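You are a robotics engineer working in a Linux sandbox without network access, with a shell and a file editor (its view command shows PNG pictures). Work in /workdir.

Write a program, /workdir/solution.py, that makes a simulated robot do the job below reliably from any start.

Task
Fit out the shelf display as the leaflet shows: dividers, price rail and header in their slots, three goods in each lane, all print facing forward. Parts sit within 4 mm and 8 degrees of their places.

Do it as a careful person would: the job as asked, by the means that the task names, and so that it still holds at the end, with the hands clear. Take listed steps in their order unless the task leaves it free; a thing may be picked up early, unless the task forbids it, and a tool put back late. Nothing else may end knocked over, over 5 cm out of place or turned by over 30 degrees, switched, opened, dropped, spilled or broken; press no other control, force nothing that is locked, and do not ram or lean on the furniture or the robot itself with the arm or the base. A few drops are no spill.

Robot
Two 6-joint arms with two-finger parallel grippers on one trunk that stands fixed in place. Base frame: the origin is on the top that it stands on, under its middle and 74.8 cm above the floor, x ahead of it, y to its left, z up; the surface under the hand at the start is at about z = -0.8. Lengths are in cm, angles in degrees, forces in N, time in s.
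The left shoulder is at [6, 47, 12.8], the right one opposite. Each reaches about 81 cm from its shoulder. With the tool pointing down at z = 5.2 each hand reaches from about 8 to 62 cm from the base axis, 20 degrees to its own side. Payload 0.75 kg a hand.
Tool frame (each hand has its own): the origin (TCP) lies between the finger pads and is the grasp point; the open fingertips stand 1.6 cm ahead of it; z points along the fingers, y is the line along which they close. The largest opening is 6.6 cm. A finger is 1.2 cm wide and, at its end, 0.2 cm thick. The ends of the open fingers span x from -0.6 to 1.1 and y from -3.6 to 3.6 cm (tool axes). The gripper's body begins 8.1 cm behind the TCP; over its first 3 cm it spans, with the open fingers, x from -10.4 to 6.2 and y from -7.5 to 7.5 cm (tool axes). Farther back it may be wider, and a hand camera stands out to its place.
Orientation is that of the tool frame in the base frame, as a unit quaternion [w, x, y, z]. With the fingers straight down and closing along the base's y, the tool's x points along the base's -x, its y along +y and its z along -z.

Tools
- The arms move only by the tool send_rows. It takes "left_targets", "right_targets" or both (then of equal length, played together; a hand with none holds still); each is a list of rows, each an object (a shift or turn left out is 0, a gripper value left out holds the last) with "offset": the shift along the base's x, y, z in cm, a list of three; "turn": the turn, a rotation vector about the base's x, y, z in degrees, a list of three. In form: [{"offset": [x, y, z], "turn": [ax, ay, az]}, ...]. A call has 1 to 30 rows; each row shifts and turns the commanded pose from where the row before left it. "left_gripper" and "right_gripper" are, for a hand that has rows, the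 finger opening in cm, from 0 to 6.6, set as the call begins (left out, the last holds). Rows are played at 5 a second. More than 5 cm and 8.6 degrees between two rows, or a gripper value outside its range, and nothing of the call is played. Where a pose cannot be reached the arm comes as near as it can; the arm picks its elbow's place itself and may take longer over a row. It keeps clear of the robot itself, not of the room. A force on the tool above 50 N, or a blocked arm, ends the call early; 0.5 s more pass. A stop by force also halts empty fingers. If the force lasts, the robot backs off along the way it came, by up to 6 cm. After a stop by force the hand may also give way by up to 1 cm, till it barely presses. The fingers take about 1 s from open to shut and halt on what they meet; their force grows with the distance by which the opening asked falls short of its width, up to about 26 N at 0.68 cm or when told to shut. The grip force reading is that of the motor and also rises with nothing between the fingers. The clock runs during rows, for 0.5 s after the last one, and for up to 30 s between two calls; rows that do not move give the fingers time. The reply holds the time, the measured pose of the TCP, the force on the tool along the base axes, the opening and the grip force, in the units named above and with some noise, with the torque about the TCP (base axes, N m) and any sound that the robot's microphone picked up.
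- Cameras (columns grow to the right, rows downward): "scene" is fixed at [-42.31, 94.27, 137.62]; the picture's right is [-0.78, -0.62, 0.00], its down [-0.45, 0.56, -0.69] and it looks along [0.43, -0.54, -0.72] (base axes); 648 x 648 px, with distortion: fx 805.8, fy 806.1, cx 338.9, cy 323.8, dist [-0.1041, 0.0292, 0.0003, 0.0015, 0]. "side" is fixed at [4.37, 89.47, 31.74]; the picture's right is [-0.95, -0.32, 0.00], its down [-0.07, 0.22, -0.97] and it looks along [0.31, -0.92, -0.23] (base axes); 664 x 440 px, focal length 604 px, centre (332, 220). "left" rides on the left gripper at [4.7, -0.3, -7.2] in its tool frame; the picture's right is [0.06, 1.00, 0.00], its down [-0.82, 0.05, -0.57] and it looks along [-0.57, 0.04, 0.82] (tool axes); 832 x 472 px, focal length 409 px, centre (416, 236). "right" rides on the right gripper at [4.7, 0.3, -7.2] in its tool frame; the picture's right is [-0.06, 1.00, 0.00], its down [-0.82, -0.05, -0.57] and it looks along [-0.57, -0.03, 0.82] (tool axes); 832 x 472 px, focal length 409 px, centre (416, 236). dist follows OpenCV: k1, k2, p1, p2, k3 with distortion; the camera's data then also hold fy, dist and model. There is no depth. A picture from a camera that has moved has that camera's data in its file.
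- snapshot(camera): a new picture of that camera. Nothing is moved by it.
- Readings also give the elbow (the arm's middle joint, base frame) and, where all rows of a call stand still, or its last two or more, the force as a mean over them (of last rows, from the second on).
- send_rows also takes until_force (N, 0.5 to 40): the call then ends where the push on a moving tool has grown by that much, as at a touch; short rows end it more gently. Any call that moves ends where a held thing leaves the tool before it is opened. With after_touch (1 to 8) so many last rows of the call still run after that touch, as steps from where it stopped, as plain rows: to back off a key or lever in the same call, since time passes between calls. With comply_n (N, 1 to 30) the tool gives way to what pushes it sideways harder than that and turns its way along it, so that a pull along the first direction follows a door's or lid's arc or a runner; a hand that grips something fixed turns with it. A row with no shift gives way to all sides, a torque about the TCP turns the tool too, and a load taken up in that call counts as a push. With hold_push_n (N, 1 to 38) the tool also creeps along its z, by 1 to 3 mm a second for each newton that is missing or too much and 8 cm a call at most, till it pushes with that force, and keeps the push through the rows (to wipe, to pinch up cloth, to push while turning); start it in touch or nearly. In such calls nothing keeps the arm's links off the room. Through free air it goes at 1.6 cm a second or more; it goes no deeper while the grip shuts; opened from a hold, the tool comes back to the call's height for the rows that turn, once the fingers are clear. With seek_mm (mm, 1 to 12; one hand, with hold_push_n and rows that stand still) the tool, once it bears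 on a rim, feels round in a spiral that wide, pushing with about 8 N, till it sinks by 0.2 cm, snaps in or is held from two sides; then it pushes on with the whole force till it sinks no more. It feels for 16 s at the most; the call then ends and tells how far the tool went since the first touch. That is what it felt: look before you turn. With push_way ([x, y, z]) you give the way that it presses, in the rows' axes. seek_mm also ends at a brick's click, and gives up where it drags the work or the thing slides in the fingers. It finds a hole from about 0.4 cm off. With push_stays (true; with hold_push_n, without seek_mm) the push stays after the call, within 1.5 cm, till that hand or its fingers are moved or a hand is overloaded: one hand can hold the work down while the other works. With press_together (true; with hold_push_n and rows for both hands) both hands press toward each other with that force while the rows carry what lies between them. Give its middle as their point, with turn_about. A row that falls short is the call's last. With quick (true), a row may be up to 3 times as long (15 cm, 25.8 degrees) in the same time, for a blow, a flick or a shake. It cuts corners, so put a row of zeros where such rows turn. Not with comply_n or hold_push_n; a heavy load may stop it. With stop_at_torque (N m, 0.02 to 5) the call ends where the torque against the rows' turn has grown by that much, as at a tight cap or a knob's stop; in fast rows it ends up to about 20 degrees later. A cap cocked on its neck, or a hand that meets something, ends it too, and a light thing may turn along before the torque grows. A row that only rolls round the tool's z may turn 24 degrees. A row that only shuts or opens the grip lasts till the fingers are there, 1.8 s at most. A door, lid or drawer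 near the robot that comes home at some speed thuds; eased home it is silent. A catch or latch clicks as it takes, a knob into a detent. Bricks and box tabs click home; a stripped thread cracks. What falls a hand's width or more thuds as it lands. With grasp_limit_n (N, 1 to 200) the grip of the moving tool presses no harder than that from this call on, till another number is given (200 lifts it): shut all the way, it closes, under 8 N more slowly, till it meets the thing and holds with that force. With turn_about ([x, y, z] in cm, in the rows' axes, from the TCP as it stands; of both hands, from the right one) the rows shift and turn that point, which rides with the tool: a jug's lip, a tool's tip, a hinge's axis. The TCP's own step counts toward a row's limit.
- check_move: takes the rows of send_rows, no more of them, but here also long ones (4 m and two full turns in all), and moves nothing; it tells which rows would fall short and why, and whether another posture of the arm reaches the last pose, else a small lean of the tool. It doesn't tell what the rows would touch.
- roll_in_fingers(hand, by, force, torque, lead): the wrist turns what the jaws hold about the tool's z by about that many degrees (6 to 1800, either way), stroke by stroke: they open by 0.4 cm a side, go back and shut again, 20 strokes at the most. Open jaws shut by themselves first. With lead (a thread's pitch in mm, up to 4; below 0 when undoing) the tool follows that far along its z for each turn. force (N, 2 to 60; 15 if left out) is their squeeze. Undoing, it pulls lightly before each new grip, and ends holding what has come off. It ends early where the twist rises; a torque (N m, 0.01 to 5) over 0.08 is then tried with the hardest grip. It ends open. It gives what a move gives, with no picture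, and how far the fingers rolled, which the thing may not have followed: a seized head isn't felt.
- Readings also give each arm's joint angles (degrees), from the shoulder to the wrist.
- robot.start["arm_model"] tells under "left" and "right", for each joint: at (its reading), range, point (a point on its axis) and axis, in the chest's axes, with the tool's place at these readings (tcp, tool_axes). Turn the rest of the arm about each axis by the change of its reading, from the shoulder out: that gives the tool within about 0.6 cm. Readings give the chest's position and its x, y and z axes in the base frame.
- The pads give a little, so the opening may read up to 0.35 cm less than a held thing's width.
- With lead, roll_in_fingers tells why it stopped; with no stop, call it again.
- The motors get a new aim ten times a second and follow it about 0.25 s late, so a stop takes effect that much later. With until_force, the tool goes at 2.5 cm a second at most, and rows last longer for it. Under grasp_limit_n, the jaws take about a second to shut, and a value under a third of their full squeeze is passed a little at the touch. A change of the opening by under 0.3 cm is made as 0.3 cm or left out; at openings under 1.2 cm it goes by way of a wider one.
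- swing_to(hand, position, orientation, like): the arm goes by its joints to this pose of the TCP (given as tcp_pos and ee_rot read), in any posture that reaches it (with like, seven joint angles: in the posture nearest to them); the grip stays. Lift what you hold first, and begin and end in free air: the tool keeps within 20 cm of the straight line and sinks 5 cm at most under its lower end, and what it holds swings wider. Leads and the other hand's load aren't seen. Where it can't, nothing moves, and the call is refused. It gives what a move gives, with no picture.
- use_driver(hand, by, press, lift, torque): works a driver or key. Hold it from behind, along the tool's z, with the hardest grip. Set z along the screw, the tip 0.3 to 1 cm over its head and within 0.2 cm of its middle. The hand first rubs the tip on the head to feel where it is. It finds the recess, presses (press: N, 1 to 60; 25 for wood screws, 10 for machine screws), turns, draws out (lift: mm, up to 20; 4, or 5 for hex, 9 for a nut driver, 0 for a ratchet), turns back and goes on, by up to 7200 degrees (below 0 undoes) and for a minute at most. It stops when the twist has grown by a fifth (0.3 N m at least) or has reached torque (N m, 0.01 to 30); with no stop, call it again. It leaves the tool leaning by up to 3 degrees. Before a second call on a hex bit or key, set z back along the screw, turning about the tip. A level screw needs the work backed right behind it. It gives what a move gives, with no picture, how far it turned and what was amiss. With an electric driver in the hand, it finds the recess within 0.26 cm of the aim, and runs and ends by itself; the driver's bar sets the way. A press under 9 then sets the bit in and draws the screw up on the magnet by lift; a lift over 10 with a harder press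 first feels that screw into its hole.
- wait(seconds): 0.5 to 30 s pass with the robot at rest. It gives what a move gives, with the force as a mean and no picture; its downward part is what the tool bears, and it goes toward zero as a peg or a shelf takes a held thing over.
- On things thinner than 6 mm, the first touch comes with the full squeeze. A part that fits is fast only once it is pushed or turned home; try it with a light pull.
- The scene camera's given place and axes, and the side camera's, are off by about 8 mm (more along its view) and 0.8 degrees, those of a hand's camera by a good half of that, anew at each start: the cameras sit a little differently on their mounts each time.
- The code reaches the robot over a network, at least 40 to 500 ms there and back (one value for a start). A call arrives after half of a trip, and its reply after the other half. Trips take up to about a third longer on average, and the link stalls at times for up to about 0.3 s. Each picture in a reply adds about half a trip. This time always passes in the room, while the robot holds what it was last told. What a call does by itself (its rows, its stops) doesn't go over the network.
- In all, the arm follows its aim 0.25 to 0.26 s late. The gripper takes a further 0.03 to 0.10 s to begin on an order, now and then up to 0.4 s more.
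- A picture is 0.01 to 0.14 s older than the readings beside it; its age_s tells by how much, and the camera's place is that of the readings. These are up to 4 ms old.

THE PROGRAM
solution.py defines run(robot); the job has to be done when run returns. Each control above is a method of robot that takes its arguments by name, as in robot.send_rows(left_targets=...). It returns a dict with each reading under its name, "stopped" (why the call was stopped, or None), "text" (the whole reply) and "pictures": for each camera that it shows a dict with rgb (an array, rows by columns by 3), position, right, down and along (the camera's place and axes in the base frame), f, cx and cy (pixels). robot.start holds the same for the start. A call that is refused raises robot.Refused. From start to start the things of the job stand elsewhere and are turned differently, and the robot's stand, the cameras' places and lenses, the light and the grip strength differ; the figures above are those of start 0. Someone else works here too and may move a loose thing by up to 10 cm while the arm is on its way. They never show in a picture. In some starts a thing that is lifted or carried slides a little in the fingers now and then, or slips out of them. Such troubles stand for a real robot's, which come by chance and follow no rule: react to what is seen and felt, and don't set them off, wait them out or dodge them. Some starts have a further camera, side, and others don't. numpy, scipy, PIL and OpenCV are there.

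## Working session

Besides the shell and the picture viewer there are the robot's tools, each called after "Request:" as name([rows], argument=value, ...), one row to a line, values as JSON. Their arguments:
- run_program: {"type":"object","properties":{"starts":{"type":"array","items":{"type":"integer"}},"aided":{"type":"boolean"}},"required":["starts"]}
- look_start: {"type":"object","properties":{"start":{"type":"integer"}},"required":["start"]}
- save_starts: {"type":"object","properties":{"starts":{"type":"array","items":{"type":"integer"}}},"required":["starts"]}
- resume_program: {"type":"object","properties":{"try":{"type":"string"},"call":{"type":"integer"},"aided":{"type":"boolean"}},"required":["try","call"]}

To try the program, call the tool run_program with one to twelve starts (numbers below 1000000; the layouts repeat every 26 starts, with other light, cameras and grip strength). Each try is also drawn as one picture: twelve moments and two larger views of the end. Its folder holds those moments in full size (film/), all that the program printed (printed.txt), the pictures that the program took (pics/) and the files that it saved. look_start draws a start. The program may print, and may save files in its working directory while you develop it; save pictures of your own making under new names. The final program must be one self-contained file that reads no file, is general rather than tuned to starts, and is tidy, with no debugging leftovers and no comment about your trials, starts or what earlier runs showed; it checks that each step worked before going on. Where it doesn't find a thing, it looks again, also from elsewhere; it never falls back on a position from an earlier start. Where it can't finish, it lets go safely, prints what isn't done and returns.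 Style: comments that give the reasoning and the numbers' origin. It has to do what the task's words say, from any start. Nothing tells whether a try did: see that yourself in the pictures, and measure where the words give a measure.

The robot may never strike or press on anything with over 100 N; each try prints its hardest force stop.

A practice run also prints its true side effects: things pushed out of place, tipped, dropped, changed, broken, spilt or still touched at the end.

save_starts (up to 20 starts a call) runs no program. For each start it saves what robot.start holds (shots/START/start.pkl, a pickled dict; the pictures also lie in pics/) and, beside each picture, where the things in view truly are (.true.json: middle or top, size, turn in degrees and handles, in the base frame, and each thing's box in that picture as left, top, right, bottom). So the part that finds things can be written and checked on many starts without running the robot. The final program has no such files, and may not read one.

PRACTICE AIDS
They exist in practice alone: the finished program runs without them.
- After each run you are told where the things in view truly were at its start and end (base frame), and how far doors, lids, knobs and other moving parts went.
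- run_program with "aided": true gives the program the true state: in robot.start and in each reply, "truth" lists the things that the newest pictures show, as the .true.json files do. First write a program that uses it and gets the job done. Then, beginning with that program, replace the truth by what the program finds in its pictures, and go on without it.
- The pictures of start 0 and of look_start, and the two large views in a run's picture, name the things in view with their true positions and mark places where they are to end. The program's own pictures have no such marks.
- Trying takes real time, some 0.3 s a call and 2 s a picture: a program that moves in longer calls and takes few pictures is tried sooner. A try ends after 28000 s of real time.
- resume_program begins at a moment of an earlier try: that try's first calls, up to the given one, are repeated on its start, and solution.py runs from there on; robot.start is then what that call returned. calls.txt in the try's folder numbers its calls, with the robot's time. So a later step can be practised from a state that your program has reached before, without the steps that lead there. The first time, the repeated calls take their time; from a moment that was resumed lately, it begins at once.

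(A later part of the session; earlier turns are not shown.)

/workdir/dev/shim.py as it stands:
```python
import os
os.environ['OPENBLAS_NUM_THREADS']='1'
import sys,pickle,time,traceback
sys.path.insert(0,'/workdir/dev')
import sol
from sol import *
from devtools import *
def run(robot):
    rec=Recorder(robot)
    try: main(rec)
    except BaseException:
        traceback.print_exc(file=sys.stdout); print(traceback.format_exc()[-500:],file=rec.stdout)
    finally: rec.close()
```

```bash
cd /workdir/dev && wc -l src/*.py && cat build.py && cat ed.py && ls ../runs | tail -20 && df -h /workdir | tail -1
```

```text
   139 src/a_geom.py
    80 src/b_solid.py
   280 src/c_arm.py
   138 src/d_view.py
   201 src/e_calib.py
   335 src/f_things.py
    78 src/g_scene.py
   150 src/h_move.py
   232 src/i_find.py
   191 src/j_plan.py
   220 src/k_work.py
   156 src/l_job.py
  2200 total
"""build.py [dev-main]: concatenates src into dev/builds/bNNN.py and writes solution.py"""
import sys,glob,os,hashlib
src=''.join(open(f).read() for f in sorted(glob.glob('/workdir/dev/src/*.py')))
open('/workdir/dev/sol.py','w').write(src)
if len(sys.argv)>1:
    if sys.argv[1]=='-': sys.exit()
    open('/workdir/solution.py','w').write(open('/workdir/dev/shim.py').read()+open(sys.argv[1]).read())
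else: open('/workdir/solution.py','w').write(src)
print(src.count('\n'),'lines')
def sub(f,a,b):
    import glob
    f=glob.glob(f'/workdir/dev/src/{f}*.py')[0] if len(f)<3 else f
    s=open(f).read(); assert s.count(a)==1,(f,a,s.count(a)); open(f,'w').write(s.replace(a,b))
def between(f,a,z,b):
    import glob
    f=glob.glob(f'/workdir/dev/src/{f}*.py')[0] if len(f)<3 else f
    s=open(f).read(); assert s.count(a)==1,(f,a,s.count(a)); i=s.index(a); j=s.index(z,i+1) if z else len(s); open(f,'w').write(s[:i]+b+s[j:])
023_start0
023_start1
023_start2
023_start3
025_start1
025_start2
025_start23
025_start3
025_start4
025_start5
025_start6
025_start8
026_start10
026_start11
026_start13
026_start14
026_start15
026_start3
026_start7
026_start9
/dev/vda        252G  5.5G   76G   7% /
```

```bash
cd /workdir/dev && cat src/f_things.py
```

```text
# ---------------------------------------------------------------------------
# The parts: their shapes, and how their poses are read from pictures. A part's
# frame lies in the middle of its foot, z up, the print facing -x. Sizes are for
# scale 1 and were measured in pictures unrolled onto the parts' faces.
# ---------------------------------------------------------------------------

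SAMPLES = 1200


def oval(half_x, half_y, z, label, power=2.0):
    """A level, rounded ring that has corners where a label ends, `label` degrees to either side of the front."""
    angles = np.radians(np.interp(np.arange(36), [0, 24, 36], [label - 180, 180 - label, 180 + label]))
    rays = np.c_[np.cos(angles), np.sin(angles)]
    return np.c_[rays / norm(rays / [half_x, half_y], power, axis=1, keepdims=True), np.full(36, z)]


class Shape:
    """A skin stretched over rings of corners, as samples of its faces and of its edges.

    `cover` tells, for a point of the skin, what share of it around there has the tint.
    """

    def __init__(self, tint, rings, cover):
        self.tint = tint
        count, corners = len(rings[0]), np.vstack(rings)
        faces = [[k * count + n for k, n in ((low, a), (low, (a + 1) % count), (low + 1, (a + 1) % count), (low + 1, a))]
                 for low in range(len(rings) - 1) for a in range(count)]
        faces += [list(range(count))[::-1], list(range(len(corners) - count, len(corners)))]
        beside = {}
        for face in faces:
            middle = (corners[face].min(0) + corners[face].max(0)) / 2
            normal = unit(np.cross(corners[face], corners[np.roll(face, -1)]).sum(0))
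            beside.update({side: (middle, normal) for side in zip(face, np.roll(face, -1))})
        # Each edge is listed once for either face: point, tangent, then normal and cover of its own and the other face.
        rows = []
        for a, b in beside:
            samples = int(norm((corners[b] - corners[a]) * [1, 1, 2]) / 0.45) + 1
            for row in along_edge(corners[b], corners[a], samples, 0.5 / samples):
                rows.append(np.concatenate([row, *([*normal, cover(*(0.98 * row[:3] + 0.02 * middle))]
                                                   for middle, normal in (beside[a, b], beside[b, a]))]))
        self.edges = np.array(rows)
        self.rim = self.edges[::len(rows) // 30, :3]
        # Of a white part only the lit top stands out.
        triangles = np.array([(middle, corners[a], corners[b]) for (a, b), (middle, normal) in beside.items()
                              if tint != WHITE or normal[Z] > 0.9])
        areas = np.cross(triangles[:, 1] - triangles[:, 0], triangles[:, 2] - triangles[:, 0])
        random, total = np.random.default_rng(0), np.cumsum(norm(areas, axis=1))
        picks = random.permutation(np.searchsorted(total, np.linspace(0, total[-1], SAMPLES // 2)))
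        points = np.einsum("nk,nkd->nd", random.dirichlet([1, 1, 1], len(picks)), triangles[picks])
        # Each sample has a twin opposite, so that front and back are told apart by the very same spots.
        self.points, self.normals = (np.hstack([half, half * [-1, -1, 1]]).reshape(-1, 3)
                                     for half in (points, unit(areas[picks])))
        self.cover = np.array([cover(*point) for point in self.points])

    def pierce(self, middles, radius):
        """Add the rims of small dark holes in the top."""
        rims = (shift(*middles.T)[:, None] @ turn(Z, np.arange(0, 360, 45)) @ shift(radius)).reshape(-1, 4, 4)
        self.edges = np.vstack([self.edges, *([*origin(rim), *rim[:3, Y], 0, 0, 1, 0, 0, 0, -1, 0] for rim in rims)])

    def outline(self, eye):
        """The edges that show from `eye`: points, tangents, and whether their inner side has the tint."""
        points, tangents, own, other = np.split(self.edges, [3, 6, 10], 1)
        sight = unit(eye - points)
        facing, beyond = (own[:, :3] * sight).sum(1), (other[:, :3] * sight).sum(1)
        shows = (facing > 0) & (beyond <= 0)
        # Besides the silhouette there are the rim of the top and the border of a label.
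        shows |= (facing > 0.15) & (beyond > 0.15) & (own[:, Z] > 0.9) & (other[:, Z] < 0.1)
        shows |= (facing > 0.25) & (beyond > 0.25) & (own[:, 3] > 0.9) & (other[:, 3] < 0.3)
        return points[shows], tangents[shows], own[shows, 3] > 0.4


CAN_LABEL, BOTTLE_LABEL = 62.7, 55.4


def box_cover(x, y, z):
    if x < -2.299:  # the front: a white wave under large white letters
        return 0.0 if z < 2.75 else 0.15 if 3.9 < z < 7.4 and abs(y) < 1.8 else 0.85
    return 0.0 if x > 2.299 and 0.65 < z < 3.65 and abs(y) < 2.15 else 1.0  # the back has a bar code


def can_cover(x, y, z):
    if 2.1 < z < 10.1 and np.degrees(np.arctan2(abs(y), -x)) < CAN_LABEL:
        return 0.5 if z < 4.3 else 0.15
    return float(0.26 < z < 11.7)  # both ends are bare metal


def bottle_cover(x, y, z):
    return 0.1 if 3.2 < z < 7.65 and np.degrees(np.arctan2(abs(y), -x)) < BOTTLE_LABEL else float(z < 11.45)


def header_cover(x, y, z):
    return 0.35 if x < -0.149 and 13.7 < z < 16.3 and abs(y) < 8.8 else 1.0  # a line of white letters


def grasps(along, heights, spins, width, cost):
    """Grasps as rows of the pads' y and z, the hand's spin and tilt, the width between the pads and a cost.

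    The hand tilts about the line along which the pads close, so they stay flat on the part.
    """
    y, z, spin, tilt = grid(along, heights, spins, np.arange(-90, 91, 10))
    return np.c_[y, z, spin, tilt, np.full(len(y), width), cost + (y / 6)**2]


class Kind:
    """What is the same for all parts of one sort."""

    def __init__(self, name, count, shape, blocks, grasp_rows):
        self.name, self.count, self.shape = name, count, shape
        self.blocks = np.array(blocks, float)  # each: z range, half sizes in x and y, rounding
        self.bottom, self.height = self.blocks[0, 0], self.blocks[-1, 1]
        self.grasps = np.vstack(grasp_rows)


def panel(name, count, tint, length, height, tab_place, tab_length, grasp_rows, cover=lambda x, y, z: 1.0):
    """A sheet 3 mm thick with two tabs 2 cm wide, `tab_place` to either side of its middle."""
    half = [(tab_place - 1, 0), (tab_place - 1, 0.1 - tab_length), (tab_place + 1, 0.1 - tab_length), (tab_place + 1, 0),
            (length / 2, 0), (length / 2, height)]
    rim = half + [(-y, z) for y, z in half[::-1]]
    shape = Shape(tint, [[(x, y, z) for y, z in rim] for x in (-0.15, 0.15)], cover)
    return Kind(name, count, shape, [(-tab_length, height, 0.15, length / 2, 0)], grasp_rows)


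FACES, SIDES, AROUND = (90, -90), (0, 180), np.arange(0, 360, 15)
DIVIDER = panel("divider", 4, WHITE, 15.4, 5.0, 5.0, 1.1, [grasps(np.linspace(-6, 6, 7), [3.4], FACES, 0.3, 0)])
RAIL = panel("price rail", 1, YELLOW, 20.4, 2.8, LANE, 1.1, [grasps(np.linspace(-8.8, 8.8, 9), [1.7], FACES, 0.3, 0)])
HEADER = panel("header", 1, RED, 20.4, 17.0, LANE, 3.0, [grasps(np.linspace(-8, 8, 9), [15.2], FACES, 0.3, 0)], header_cover)
BOX = Kind("box", 3, Shape(BLUE, [[(2.3, -2.6, z), (2.3, 2.6, z), (-2.3, 2.6, z), (-2.3, -2.6, z)] for z in (0, 10)], box_cover), [(0, 10, 2.3, 2.6, 0)],
           [grasps([0], [7.3], SIDES, 5.2, 0), grasps([0], [7.3], FACES, 4.6, 0),
            grasps([0], [5, 8.5], SIDES, 5.2, 0.7), grasps([0], [5, 8.5], FACES, 4.6, 0.7)])
CAN = Kind("can", 3, Shape(ORANGE, [oval(2.34, 2.34, z, CAN_LABEL) for z in (0.25, 4.3, 10.1)]
                           + [oval(2.4, 2.4, z, CAN_LABEL) for z in (11.7, 11.97)], can_cover),
           [(0, 12, 2.4, 2.4, 2.4)], [grasps([0], [9.7], AROUND, 4.8, 0), grasps([0], [6, 10.6], AROUND, 4.8, 0.7)])
CAN.shape.pierce(origin(turn(Z, np.arange(30, 360, 60)) @ shift(0.9, 0, 11.97)), 0.15)  # they show how it is turned
BOTTLE = Kind("bottle", 3, Shape(GREEN, [oval(2.23, 2.43, z, BOTTLE_LABEL, 3) for z in (0.2, 3.2, 7.65, 8.7)]
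                                 + [oval(1.33, 1.33, z, BOTTLE_LABEL) for z in (11.45, 13.35)], bottle_cover),
              [(0, 9.2, 2.25, 2.45, 1.5), (9.2, 10.8, 1.9, 2.0, 1.6), (10.8, 14.2, 1.33, 1.33, 1.33)],
              [grasps([0], [7.4], SIDES, 4.9, 0), grasps([0], [7.4], FACES, 4.5, 0), grasps([0], [12.5], AROUND, 2.65, 3)])
PANELS, GOODS = (DIVIDER, RAIL, HEADER), (BOX, CAN, BOTTLE)

def likely_steps(sizes, frame=shift()):
    """How far a pose may be off, as six rows of a shift and a turn: along and about the axes of a frame on the part."""
    axes = frame[:3, :3].T
    return np.diag(sizes) @ np.block([[axes, 0 * axes], [np.radians(np.cross(origin(frame), axes)), axes]])


STANDING = likely_steps([1.5, 1.5, 0.15, 0.05, 0.05, 15])
FALLEN = likely_steps([0.8, 0.8, 0.8, 7, 7, 15], shift(z=6))
SLOTTED = likely_steps([1, 1, 0.2, 0.2, 1, 5])
MEASURED = likely_steps([0.3, 0.3, 0.05, 0.05, 0.1, 1])


def squared(hold, grasp):
    """The hold, mended so that the part lies flat on the pads and midway between them, as it did in `grasp`."""
    tipped = np.degrees(np.cross(hold[:3, :3] @ grasp[:3, Y], [0, 1, 0]))
    hold = shift(*PAD) @ motion(np.r_[0, 0, 0, tipped]) @ shift(*-PAD) @ hold
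    return shift(y=-origin(hold)[Y]) @ hold


# How well a part's edges and colours fit the pictures, by how much the colours beat it facing another way, and the verdict.
Sighting = namedtuple("Sighting", "edges colour lead found")


class Thing:
    def __init__(self, kind, pose, scale):
        self.kind, self.pose, self.scale = kind, pose, scale
        self.home = pose  # where it was last taken from
        self.sure = False  # whether it has been seen so well that its front and its ends are certain
        self.suspect = False  # whether it may have moved since it was last measured

    @property
    def fallen(self):
        return self.kind in GOODS and lean(self.pose) > 5

    @property
    def least_agreement(self):
        # A part's edges agree by 0.45 and more, those of other things in its place by 0.3 at most.
        # With its lit top turned away, a good lacks its clearest edges.
        return 0.33 if lean(self.pose) < 60 else 0.24

    @property
    def middle(self):
        """From the thing's foot to its middle."""
        return shift(z=self.kind.shape.points[:, Z].mean() * self.scale)

    @property
    def flips(self):
        """The thing as it is, and end for end."""
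        return self.middle @ turn(X, [0, 180]) @ inverse(self.middle)

    def solids(self, pose=None):
        pose = self.pose if pose is None else pose
        return [Solid.spanning(pose, (-a, a), (-b, b), (low, high), rounding)
                for low, high, a, b, rounding in self.kind.blocks * self.scale]

    def balls(self, pose):
        return np.vstack([solid.balls() for solid in self.solids(pose)])

    def grasps(self, standing=True):
        """The ways to take the thing: the tool's pose in its frame, the width between the pads and a cost.

        With `standing`, these are only the ways by which a good can be stood on its foot.
        """
        y, z, spin, tilt, width, cost = self.kind.grasps.T
        poses = shift(0, y * self.scale, z * self.scale) @ turn(Z, spin) @ turn(Y, 180 - tilt) @ shift(*-PAD)
        centres, radii = hand_balls(poses, width)
        usable = ((centres[..., Z] - radii).min(-1) > 0.5) | (self.kind in PANELS or not standing)
        # A lying good may have to be taken above its middle, where the fingertips can't get down beside it.
        raises = (0, 0.5, 1.3 if self.kind is BOX else 0.7) if self.fallen and 60 < lean(self.pose) < 120 else (0,)
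        return [(shift(*up * self.pose[Z, :3]) @ flip @ poses[k], width[k] * self.scale, cost[k] + 2 * up)
                for flip in self.flips[:1 if standing or self.kind is BOTTLE else 2]
                for up in raises for k in np.flatnonzero(usable)]

    def points(self, count=40, pose=None):
        return place(self.pose if pose is None else pose, self.kind.shape.points[:count] * self.scale)

    def outline(self, pose):
        """A few dozen points along the thing's edges."""
        return place(pose, self.kind.shape.rim * self.scale)

    def matcher(self, views, screens, slack=0.0):
        """A function that tells for poses, from -1 to 1, how well the colours in the views bear them out.

        Without `slack` the poses are to be near the present one. With it they may be anywhere,
        and count as right if they are within about that many cm.
        """
        shape = self.kind.shape
        cover = shape.cover.clip(0.1, 0.9)
        # Log odds against a background that has the tint in one pixel of ten.
        plain, tinted = np.log([(1 - cover) / 0.9, cover / 0.1]) / np.log(9)
        evidence = []
        for view in views:
            # What is hidden is judged once, on a coarse net of rays.
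            rows, columns = np.mgrid[6:view.lens.size[1]:12, 6:view.lens.size[0]:12]
            rays = view.lens.rays(np.c_[columns.ravel(), rows.ravel()])
            ends = place(view.pose, rays * (100 if slack else norm(self.points().mean(0) - origin(view.pose))))
            like = cv2.dilate(view.tinted(shape.tint), np.ones([2 * int(slack * view.lens.focal[0] / 70) + 1] * 2))
            clear = cv2.resize(np.float32(view.sees(ends, screens).reshape(rows.shape)), like.shape[::-1])
            evidence.append((view, like, clear * view.area[::2, ::2]))

        def match(poses, count):
            points, normals = self.points(count, poses), shape.normals[:count] @ np.swapaxes(poses[..., :3, :3], -1, -2)
            total, weight = 0, np.full(points.shape[:-1], 1e-6)
            for view, like, clear in evidence:
                column, row = np.moveaxis(np.clip(view.project(points) + 0.5, 0, view.lens.size - 1).astype(int) // 2, -1, 0)
                # Seen at a glancing angle, a face mirrors the room and loses its colour.
                shown = clear[row, column] * np.maximum((unit(origin(view.pose) - points) * normals).sum(-1) - 0.15, 0)**2
                total, weight = total + shown * like[row, column], weight + shown
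            known = np.minimum(8 * weight, 1)
            return (known * (plain[:count] + (tinted - plain)[:count] * total / weight)).sum(-1) / (known.sum(-1) + 0.1 * count)

        return match

    def nestle(self, views, screens, solids):
        """Move the thing from a very rough pose to where its colours fit best without its piercing the solids."""
        match, centre = self.matcher(views, screens), self.pose @ self.middle

        def posed(steps):
            return centre @ motion(steps * [1.5, 1.5, 1.5, 20, 20, 60]) @ inverse(self.middle)

        def merit(poses):
            return match(poses, 200) + 0.2 * np.minimum(room_among(solids, self.outline(poses), 0) + 0.3, 0)

        self.pose = posed(climb(lambda steps: merit(posed(steps)), np.zeros(6), 1))

    def edge_merits(self, view, spread, screens, reach):
        """How much the view looks like the thing's border at each half pixel across its edges, `reach` cm each way,
        and by how many half pixels each row of `spread` moves the edges."""
        camera, tint = inverse(self.pose) @ view.pose, self.kind.shape.tint
        points, tangents, tinted = self.kind.shape.outline(origin(camera) / self.scale)
        seen = view.sees(place(self.pose, points * self.scale), screens)
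        points, tangents, tinted = points[seen] * self.scale, tangents[seen], tinted[seen, None]
        if len(points) < 8:
            return None
        reach *= view.lens.focal[0] / norm(points - origin(camera), axis=1).mean()
        pitch = max(0.5, reach / 35)
        count = round(reach / pitch) + 6
        profiles, pixels, normals = view.cross_sections(camera, points, tangents, pitch * np.arange(-count, count + 1))
        light = profiles.min(-1) + 1
        like = np.where(tinted & (tint != WHITE), likeness(profiles, tint),
                        likeness(profiles, WHITE) * light / ndimage.maximum_filter1d(light, 41))
        # A border is a change of colour, well above the grain, with the thing's colour on its inner side only.
        merit = norm(slope(profiles), axis=-1) * np.roll(like, 3, 1) * (1 - 0.8 * np.roll(like, -3, 1))
        peaks = merit / (merit + 8) * (merit == ndimage.maximum_filter1d(merit, 3))
        # Each is widened to what the camera's own pose may be off by.
        merit = np.max([np.roll(peaks, k, 1) * np.exp(-(k / 6)**2) for k in range(-10, 11)], 0)
        merit[:, :6] = merit[:, -6:] = 0
        moved = view.lens.project(motion(-1e-3 * spread) @ camera, points)
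        return merit, 1e3 / pitch * ((moved - pixels) * normals).sum(-1)

    def fit(self, views, spread, screens):
        """Move the thing's edges onto those in the views. Gives how well they agree, from 0 to 1."""
        prior, step, agreement = self.pose, np.zeros(6), 0.0
        for reach, width in ((2.2, 1), (1.5, 0.7), (0.4, 0.1)):  # from coarse to fine
            found = [each for view in views if (each := self.edge_merits(view, spread, screens, reach))]

            def merits(steps):
                return [merit[np.arange(len(merit)), np.clip((steps - step) @ slopes + merit.shape[1] / 2, 0, merit.shape[1] - 1).astype(int)]
                        for merit, slopes in found]

            if found:
                # Neighbouring points err alike, so a view counts for little more with many of them than with few.
                best = climb(lambda steps: sum(80 * each.sum(-1) / (each.shape[-1] + 40) for each in merits(steps))
                             - (steps**2).sum(-1) / 2, step, width)
                agreement, step = np.concatenate(merits(best)).mean(), best
                self.pose = prior @ motion(step @ spread)
        return agreement

    def locate(self, views, spread, screens, starts=shift([0])):
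        """Find the pose from a rough one, setting out from each of the `starts`, which are relative to it."""
        views = sorted(views, key=lambda view: -view.sees(self.points(), screens).mean()
                       / apart(view.pose, self.pose))[:6]
        screens = [solid for solid in screens
                   if any(solid.grown(2).hides(origin(view.pose), self.points()).any() for view in views)]
        match = self.matcher(views, screens)
        rough, trials = self.pose, []
        for self.pose in rough @ starts:
            trials.append((self.fit(views, spread, screens), match(self.pose, SAMPLES), self.pose))
        edges, colour, self.pose = max(trials, key=lambda trial: trial[0] + 2 * trial[1] - 0.04 * apart(trial[2], rough))
        lead = colour - match(self.pose @ turn(Z, np.arange(60, 301, 30)), SAMPLES).max()
        # Glare and shade take much of the colour, so it needs only to make up what the edges lack.
        return Sighting(edges, colour, lead, edges > self.least_agreement and edges + colour > 0.46)


def climb(score, start, width):
    """The six numbers near `start` that score highest, by differential evolution."""
    random = np.random.default_rng(0)
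    trials = np.vstack([start, start + width * random.normal(size=(300, 6)) * random.uniform(0, 1.3, (300, 1))])
    for _ in range(16):
        best = trials[np.argsort(-score(trials))[:16]]
        first, second, third = random.choice(best, (3, 120))
        leaps = width * random.normal(size=first.shape) * (random.uniform(size=first.shape) < 0.1)
        trials = np.vstack([best, first + 0.5 * (second - third) + leaps])
    return best[0]
```

```bash
cd /workdir/dev && cat t33.py; cat src/k_work.py
```

```text
"""offline: can flips at inspections"""
from rp import *
import collections
out_={}
def variant(k):
    low={0:[(2.34,.25)],1:[(2.38,.1)],2:[(2.4,.03),(2.38,.27)]}[k]
    S=Shape(ORANGE,[oval(r,r,z,CAN_LABEL) for r,z in low+[(2.34,4.3),(2.34,10.1),(2.4,11.7),(2.4,11.97)]],lambda x,y,z:can_cover(x,y,z+(.15 if k==1 else -.01 if k==2 else 0)*(z<1)))
    S.pierce(origin(turn(Z, np.arange(30, 360, 60)) @ shift(0.9, 0, 11.97)), 0.15); return S
def outline(self, eye):
    points, tangents, own, other = np.split(self.edges, [3, 6, 10], 1)
    sight = unit(eye - points)
    facing, beyond = (own[:, :3] * sight).sum(1), (other[:, :3] * sight).sum(1)
    shows = (facing > 0) & (beyond <= 0) & ((other[:,Z]>-.9)|(own[:,3]>.4)|(own[:,Z]>.9))
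    shows |= (facing > 0.15) & (beyond > 0.15) & (np.abs(own[:, Z]) > 0.9) & (np.abs(other[:, Z]) < 0.1)
    shows |= (facing > 0.25) & (beyond > 0.25) & (own[:, 3] > 0.9) & (other[:, 3] < 0.3)
    return points[shows], tangents[shows], own[shows, 3] > 0.4
Shape.outline=outline
CAN.shape=variant(int(sys.argv[1])); D=collections.defaultdict(list)
for d in sorted(glob.glob(f'/workdir/runs/026*')):
    R=Run(os.path.basename(d)); out=open(d+'/out.txt').read(); seen=collections.Counter()
    for n,vs,p in re.findall(r'^ *\d+-(\d+) +locate can<.*?> \[(\w+,\w+)\] .*<(\S+ \S+ \S+) h',out,re.M):
        n=int(n); c=[c for c in R.cks if c>=n]
        if not c or seen[n]: continue
        seen[n]=1; N=[int(x[:x.index('_')]) for x in vs.split(',')]; p=np.array(p.split(),float)
        if max(R.reading(n)[s+'_grasp_force'] for s in('left','right'))>3 or not R.truth(n,'can'): continue
        T=min(R.truth(n,'can'),key=lambda t:abs(norm(p-t['centre'])-6)+norm((p-t['centre'])[:2])*(t['tilt']<5))
        j=R.job(n); s=j.scene; cls='lying' if 20<T['tilt']<160 else 'down' if T['tilt']>90 else 'up'
        if cls=='up' and T['centre'][2]-origin(s.bench)[2]>6.8*s.scale: continue
        seen[cls]+=1
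        if seen[cls]>(6 if cls=='down' else 3): continue
        V=[R.view(m) for m in N]; s.things=[t for t in s.things if not(t.kind is CAN and norm(place(t.pose,[[0,0,6]])[0][:2]-T['centre'][:2])<4)]
        ax=unit(T['centre']-p) if cls=='lying' else np.array([0,0,1.]); u=unit(np.cross(ax,[.3,.5,.8])); P=shift(*T['centre']); P[:3,:3]=np.c_[u,np.cross(ax,u),ax]
        th=Thing(CAN,P@shift(z=-6*s.scale),s.scale); r=[]
        for th.pose in th.pose@th.flips:
            x=th.locate(V,FALLEN if cls=='lying' else STANDING,s.screens(),SPINS); r.append((x.edges,x.colour))
        D[cls].append('%.2f:%+.2f/%+.2f'%(max(r[0][0],r[1][0]),r[0][0]-r[1][0],2*(r[0][1]-r[1][1]))+(f'({d[23:]},{n})' if cls=='lying' else ''))
for k,v in D.items(): print(k,' '.join(v))


# ---------------------------------------------------------------------------
# Handling the parts.
# ---------------------------------------------------------------------------

# Grip forces in N. The box is a light carton; the panels are solid and get all that the fingers have.
SQUEEZE = {BOX: 6, CAN: 12, BOTTLE: 12, **dict.fromkeys(PANELS, 200)}
# Where to try a panel's tabs, across and along the slots, in steps as wide as their bevelled tips forgive.
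PROBES = ((0, 0), (0, 0), (0.2, 0), (-0.2, 0), (0, 0.25), (0, -0.25), (0.4, 0), (-0.4, 0),
          *itertools.product((0.2, -0.2), (0.25, -0.25)))


class Worker:
    def __init__(self, scene, mover):
        self.scene, self.mover = scene, mover

    def overhead(self, arm, tool):
        """The tool pose straight above `tool` that is higher than the goods, or the highest that the arm can have."""
        scene, tools = self.scene, shift(z=np.arange(22.0)) @ tool
        joints = np.nan_to_num(arm.joints_for(tools))
        rooms = arm.room(joints, scene.obstacles(arm.load), arm.gap)
        possible = np.cumprod((joint_room(joints) > 0) & (rooms > min(rooms[0], 1) - 0.4)).sum()
        centres, radii = hand_balls(tools, arm.gap, arm.load_balls)
        clear = np.minimum((centres[..., Z] - radii).min(-1) - origin(scene.bench)[Z] - BOTTLE.height * scene.scale,
                           room_among(scene.parts(arm.load), centres, radii))
        return tools[min(max(possible - 1, 0), (clear < MARGIN).sum())]

    def come_over(self, arm, tool):
        top = self.overhead(arm, tool)
        self.mover.make_room(arm, blend(tool, top, [0, 0.5, 1]))
        self.mover.go(arm, arm.joints_for(top))

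    def rise(self, arm):
        """Lift the hand straight up, slowly as long as it is among other things."""
        start, top = arm.tool, self.overhead(arm, arm.tool)
        if stride(start, top) > 5:
            arm.glide(shift(z=4) @ start, 0.6, free=False)
        if stride(start, top) > 0:
            arm.glide(top, 1.5, free=False)

    def close_on(self, thing, grip):
        arm, before = grip.arm, grip.arm.gap
        arm.grip(0, grasp_limit_n=SQUEEZE[thing.kind])
        if not arm.grips(grip.width):
            arm.grip(before)
            raise Setback(f"the fingers found no hold on a {thing.kind.name}")
        arm.load, arm.hold, arm.grip_used = thing, squared(inverse(arm.tool) @ thing.pose, grip.grasp), grip

    def recover(self):
        """After a setback, feel what the hands still hold and lift them clear."""
        arms = self.scene.arms
        arms[0].link.call("wait", seconds=1.5)  # fingers that have lost their load shut within this time
        for arm in arms:
            if arm.load is not None and not arm.grips(arm.grip_used.width):
                self.scene.lose(arm.load)
                arm.load = None
        for arm in arms:
            with suppress(Setback):
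                self.rise(arm)

    def last_look(self, arm, thing):
        """Check from just before the thing that it is still there; this also cancels the arm's own error."""
        view, screens, known = self.mover.snap(arm), self.scene.screens(thing), thing.pose
        if view.sees(thing.outline(known), screens).mean() > 0.2:
            if thing.fit([view], MEASURED, screens) < 0.9 * thing.least_agreement or apart(thing.pose, known) > 0.9:
                thing.pose = known
                raise Setback(f"a {thing.kind.name} has moved")

    def take(self, thing, grip):
        arm, tool = grip.arm, thing.pose @ grip.grasp
        # The fingers open so far that they have as much room to the thing as to its neighbours.
        gaps = np.minimum(grip.width + np.array([1.7, 1.25, 0.8]), WIDEST)
        rooms = arm.room(arm.joints_for(np.array([tool] * 3)), self.scene.obstacles(thing), gaps)
        arm.grip(gaps[np.minimum(rooms, (gaps - grip.width) / 2).argmax()])
        self.come_over(arm, tool)
        height = thing.outline(thing.pose)[:, Z].max() + 3.5 - origin(tool)[Z]
        if origin(arm.tool)[Z] > origin(tool)[Z] + height + 1:
            arm.glide(shift(z=height) @ tool, 1.5)
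        self.last_look(arm, thing)
        thing.home, tool = thing.pose, thing.pose @ grip.grasp
        way = np.eye(3)[Z] - tool[Z, Y] * tool[:3, Y]  # along the pads, as steeply as can be
        arm.settle(shift(*way / way[Z] * min(height - 1, origin(arm.tool)[Z] - origin(tool)[Z])) @ tool, within=0.2)
        arm.settle(tool)
        self.close_on(thing, grip)

    def pick(self, thing, grip):
        self.take(thing, grip)
        self.rise(grip.arm)
        if thing.fallen:  # taken off its middle, it may swing down
            self.check_hold(grip.arm)

    def nudge(self, good, grip, goal):
        """Shift a good that stands nearly right. Over so short a way, the arm's own errors cancel."""
        change = goal @ inverse(good.pose)
        self.take(good, grip)
        self.land(grip.arm, change @ good.home)

    def release(self, arm, pose):
        gap = arm.grip_used.width + (1.3 if arm.load.kind in PANELS else 0.7)
        arm.load.pose, arm.load = pose, None
        arm.grip(gap)

    def hand_over(self, thing, plan):
        giver, taker = plan.first.arm, plan.second.arm
        tool = plan.station @ inverse(giver.hold)
        self.mover.make_room(giver, tool[None])
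        self.mover.go(giver, giver.joints_for(tool))
        self.check_hold(giver)
        self.mover.go(taker, taker.joints_for(thing.pose @ plan.second.grasp @ shift(z=-BACK_OFF)))
        self.last_look(taker, thing)
        taker.grip(2.0)
        taker.settle(thing.pose @ plan.second.grasp)
        self.close_on(thing, plan.second)
        self.release(giver, thing.pose)
        giver.glide(giver.tool @ shift(z=-BACK_OFF), 0.8, free=False)

    def watch(self, arm, points, tools):
        """Have the other hand look at the arm's load, from where it won't be in the way of these tool poses."""
        thing, other = arm.load, self.scene.other(arm)
        keep_off = [solid.grown(1) for tool in tools for solid in arm.solids(arm.joints_for(tool))]
        front = heading(thing.pose) + 180
        for spread in (50 if thing.kind in GOODS else 180, 180):
            if views := self.mover.look(other, points, (17, 36), elevation=(15, 60), azimuth=(front - spread, front + spread),
                                        subject=thing, keep_off=keep_off):
                return views
        return []

    def measure_hold(self, arm, views):
        """Find how the load sits in the hand. It can slide and swivel between the pads, but do little else."""
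        thing, hold = arm.load, squared(arm.hold, arm.grip_used.grasp)
        pads, slides = inverse(hold) @ shift(*PAD), np.array([0, -1.3, 1.3])
        nearby = shift(y=slides) if thing.kind in PANELS else shift(z=slides)
        # A swivel has to fit clearly better than none. The hand's own camera looks along the load and can't tell it alone.
        guesses = [(1.2, nearby), (6, nearby), (6, pads @ turn(Y, np.arange(-84, 85, 12)) @ inverse(pads))]
        needed = thing.least_agreement
        for swivel, starts in guesses if len(views) > 1 else guesses[:1]:
            thing.pose = arm.tool @ hold
            spread = likely_steps([0.6, 0.06, 0.6, 0.4, swivel, 0.4], pads)
            edges = thing.locate(views, spread, self.scene.screens(thing), starts).edges
            if edges > needed:
                arm.hold, needed = inverse(arm.tool) @ thing.pose, edges + 0.08
        thing.pose = arm.tool @ arm.hold

    def check_hold(self, arm):
        self.measure_hold(arm, [self.mover.snap(arm)] + self.watch(arm, arm.load.outline(arm.load.pose), []))

    def bring(self, arm, goal, entry):
        """Carry the load to `entry`, above its goal, and measure how it sits in the hand. Gives the arms that see it."""
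        thing = arm.load
        self.come_over(arm, shift(z=origin(goal)[Z] - origin(entry)[Z]) @ entry @ inverse(arm.hold))
        arm.glide(entry @ inverse(arm.hold), 1.5)
        tool = goal @ inverse(arm.hold)
        views = self.watch(arm, np.vstack([thing.outline(thing.pose), thing.outline(goal)]), [tool, self.overhead(arm, tool)])
        views.append(self.mover.snap(arm))
        self.measure_hold(arm, views)
        if stride(tool, goal @ inverse(arm.hold)) > 3:  # the hand may no longer fit where it was to go
            raise Setback(f"the {thing.kind.name} has swivelled in the fingers")
        return [view.arm for view in views]

    def put(self, arm, pose, within=0.12):
        arm.settle(pose @ inverse(arm.hold), origin(arm.hold), within)

    def roomiest(self, good, goal):
        """The pose near `goal` at which the good keeps farthest from its neighbours, as they really stand."""
        x, y = grid(*[np.linspace(-0.6, 0.6, 13)] * 2)
        skin = place(shift(x, y, 0.5) @ goal, good.kind.shape.edges[::3, :3] * good.scale)
        # Brushing past another good does no harm, while landing on the rim of a panel stops it.
        cramp = sum(np.exp(-solid.distance(skin).min(-1) / 0.25) * (4 if solid.half.min() < 1 else 1)
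                    for solid in self.scene.screens(good) if solid.distance(origin(goal)) < 6)
        return (shift(x, y) @ goal)[np.argmin(cramp + 0.3 * (x**2 + y**2))]

    def set_down(self, arm, goal):
        """Stand the load at `goal`. It comes down where there is most room and moves over only at the last."""
        spot = self.roomiest(arm.load, goal)
        display = self.scene.display
        ahead = -2.0 * display[:2, X] * (apart(goal, display) < 10)  # in a lane, it keeps off the row behind
        watchers = self.bring(arm, goal, shift(*ahead, 7.5) @ spot)
        self.put(arm, shift(*0.2 * ahead, 5.8) @ spot, 0.2)  # just over the dividers
        self.put(arm, shift(z=3.5) @ spot)  # just over the price rail
        self.put(arm, shift(z=0.8) @ spot, 0.5)
        self.measure_hold(arm, [self.mover.snap(each) for each in watchers])
        self.land(arm, goal)

    def land(self, arm, goal):
        self.put(arm, shift(z=0.4) @ goal)
        arm.glide(shift(z=-0.15) @ goal @ inverse(arm.hold), 0.3, free=False)
        self.release(arm, goal)
        self.rise(arm)

    def insert(self, arm, goal):
        """Feel for the slots with a panel's tabs and press it home."""
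        thing = arm.load
        tab = -thing.kind.bottom * thing.scale
        # It comes down a little aside: a divider ends 1 mm before the back bar, and the others pass the dividers' ends.
        aside = self.scene.display[:3, X] * (1 if thing.kind is HEADER else -1)
        watchers = self.bring(arm, goal, shift(*0.6 * aside) @ goal @ shift(z=tab + 1.7))
        for spot in goal @ shift(*np.transpose(PROBES)):
            self.put(arm, shift(*0.45 * aside) @ spot @ shift(z=tab + 0.6), 0.2)
            self.put(arm, spot @ shift(z=tab + 0.35), 0.08)
            arm.glide(spot @ shift(z=tab - 0.75) @ inverse(arm.hold), 0.2, free=False)
            if difference(goal, thing.pose)[Z] < tab - 0.3 and self.press_home(arm, spot, watchers):
                arm.glide(arm.tool, free=False)
                self.release(arm, thing.pose)
                self.rise(arm)
                return
            arm.glide(shift(z=tab + 1.2 - difference(goal, thing.pose)[Z]) @ arm.tool, 0.5, free=False)
            self.measure_hold(arm, [self.mover.snap(each) for each in watchers])
        raise Setback(f"the tabs of the {thing.kind.name} miss their slots")

    def press_home(self, arm, goal, watchers):
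        """Press the panel down until the cameras see it seated; tells whether its tabs are well in."""
        panel = arm.load
        for press in (0.5, 1.0, 1.4):  # the arm presses with some 15 N for each cm that it is kept from its aim
            arm.glide(goal @ shift(z=-press) @ inverse(arm.hold), 0.3, free=False)
            self.measure_hold(arm, [self.mover.snap(each) for each in watchers])
            standing_out = (panel.outline(panel.pose) - panel.outline(goal))[:, Z].max()
            if standing_out < 0.2:
                break
        return standing_out < 0.6
```

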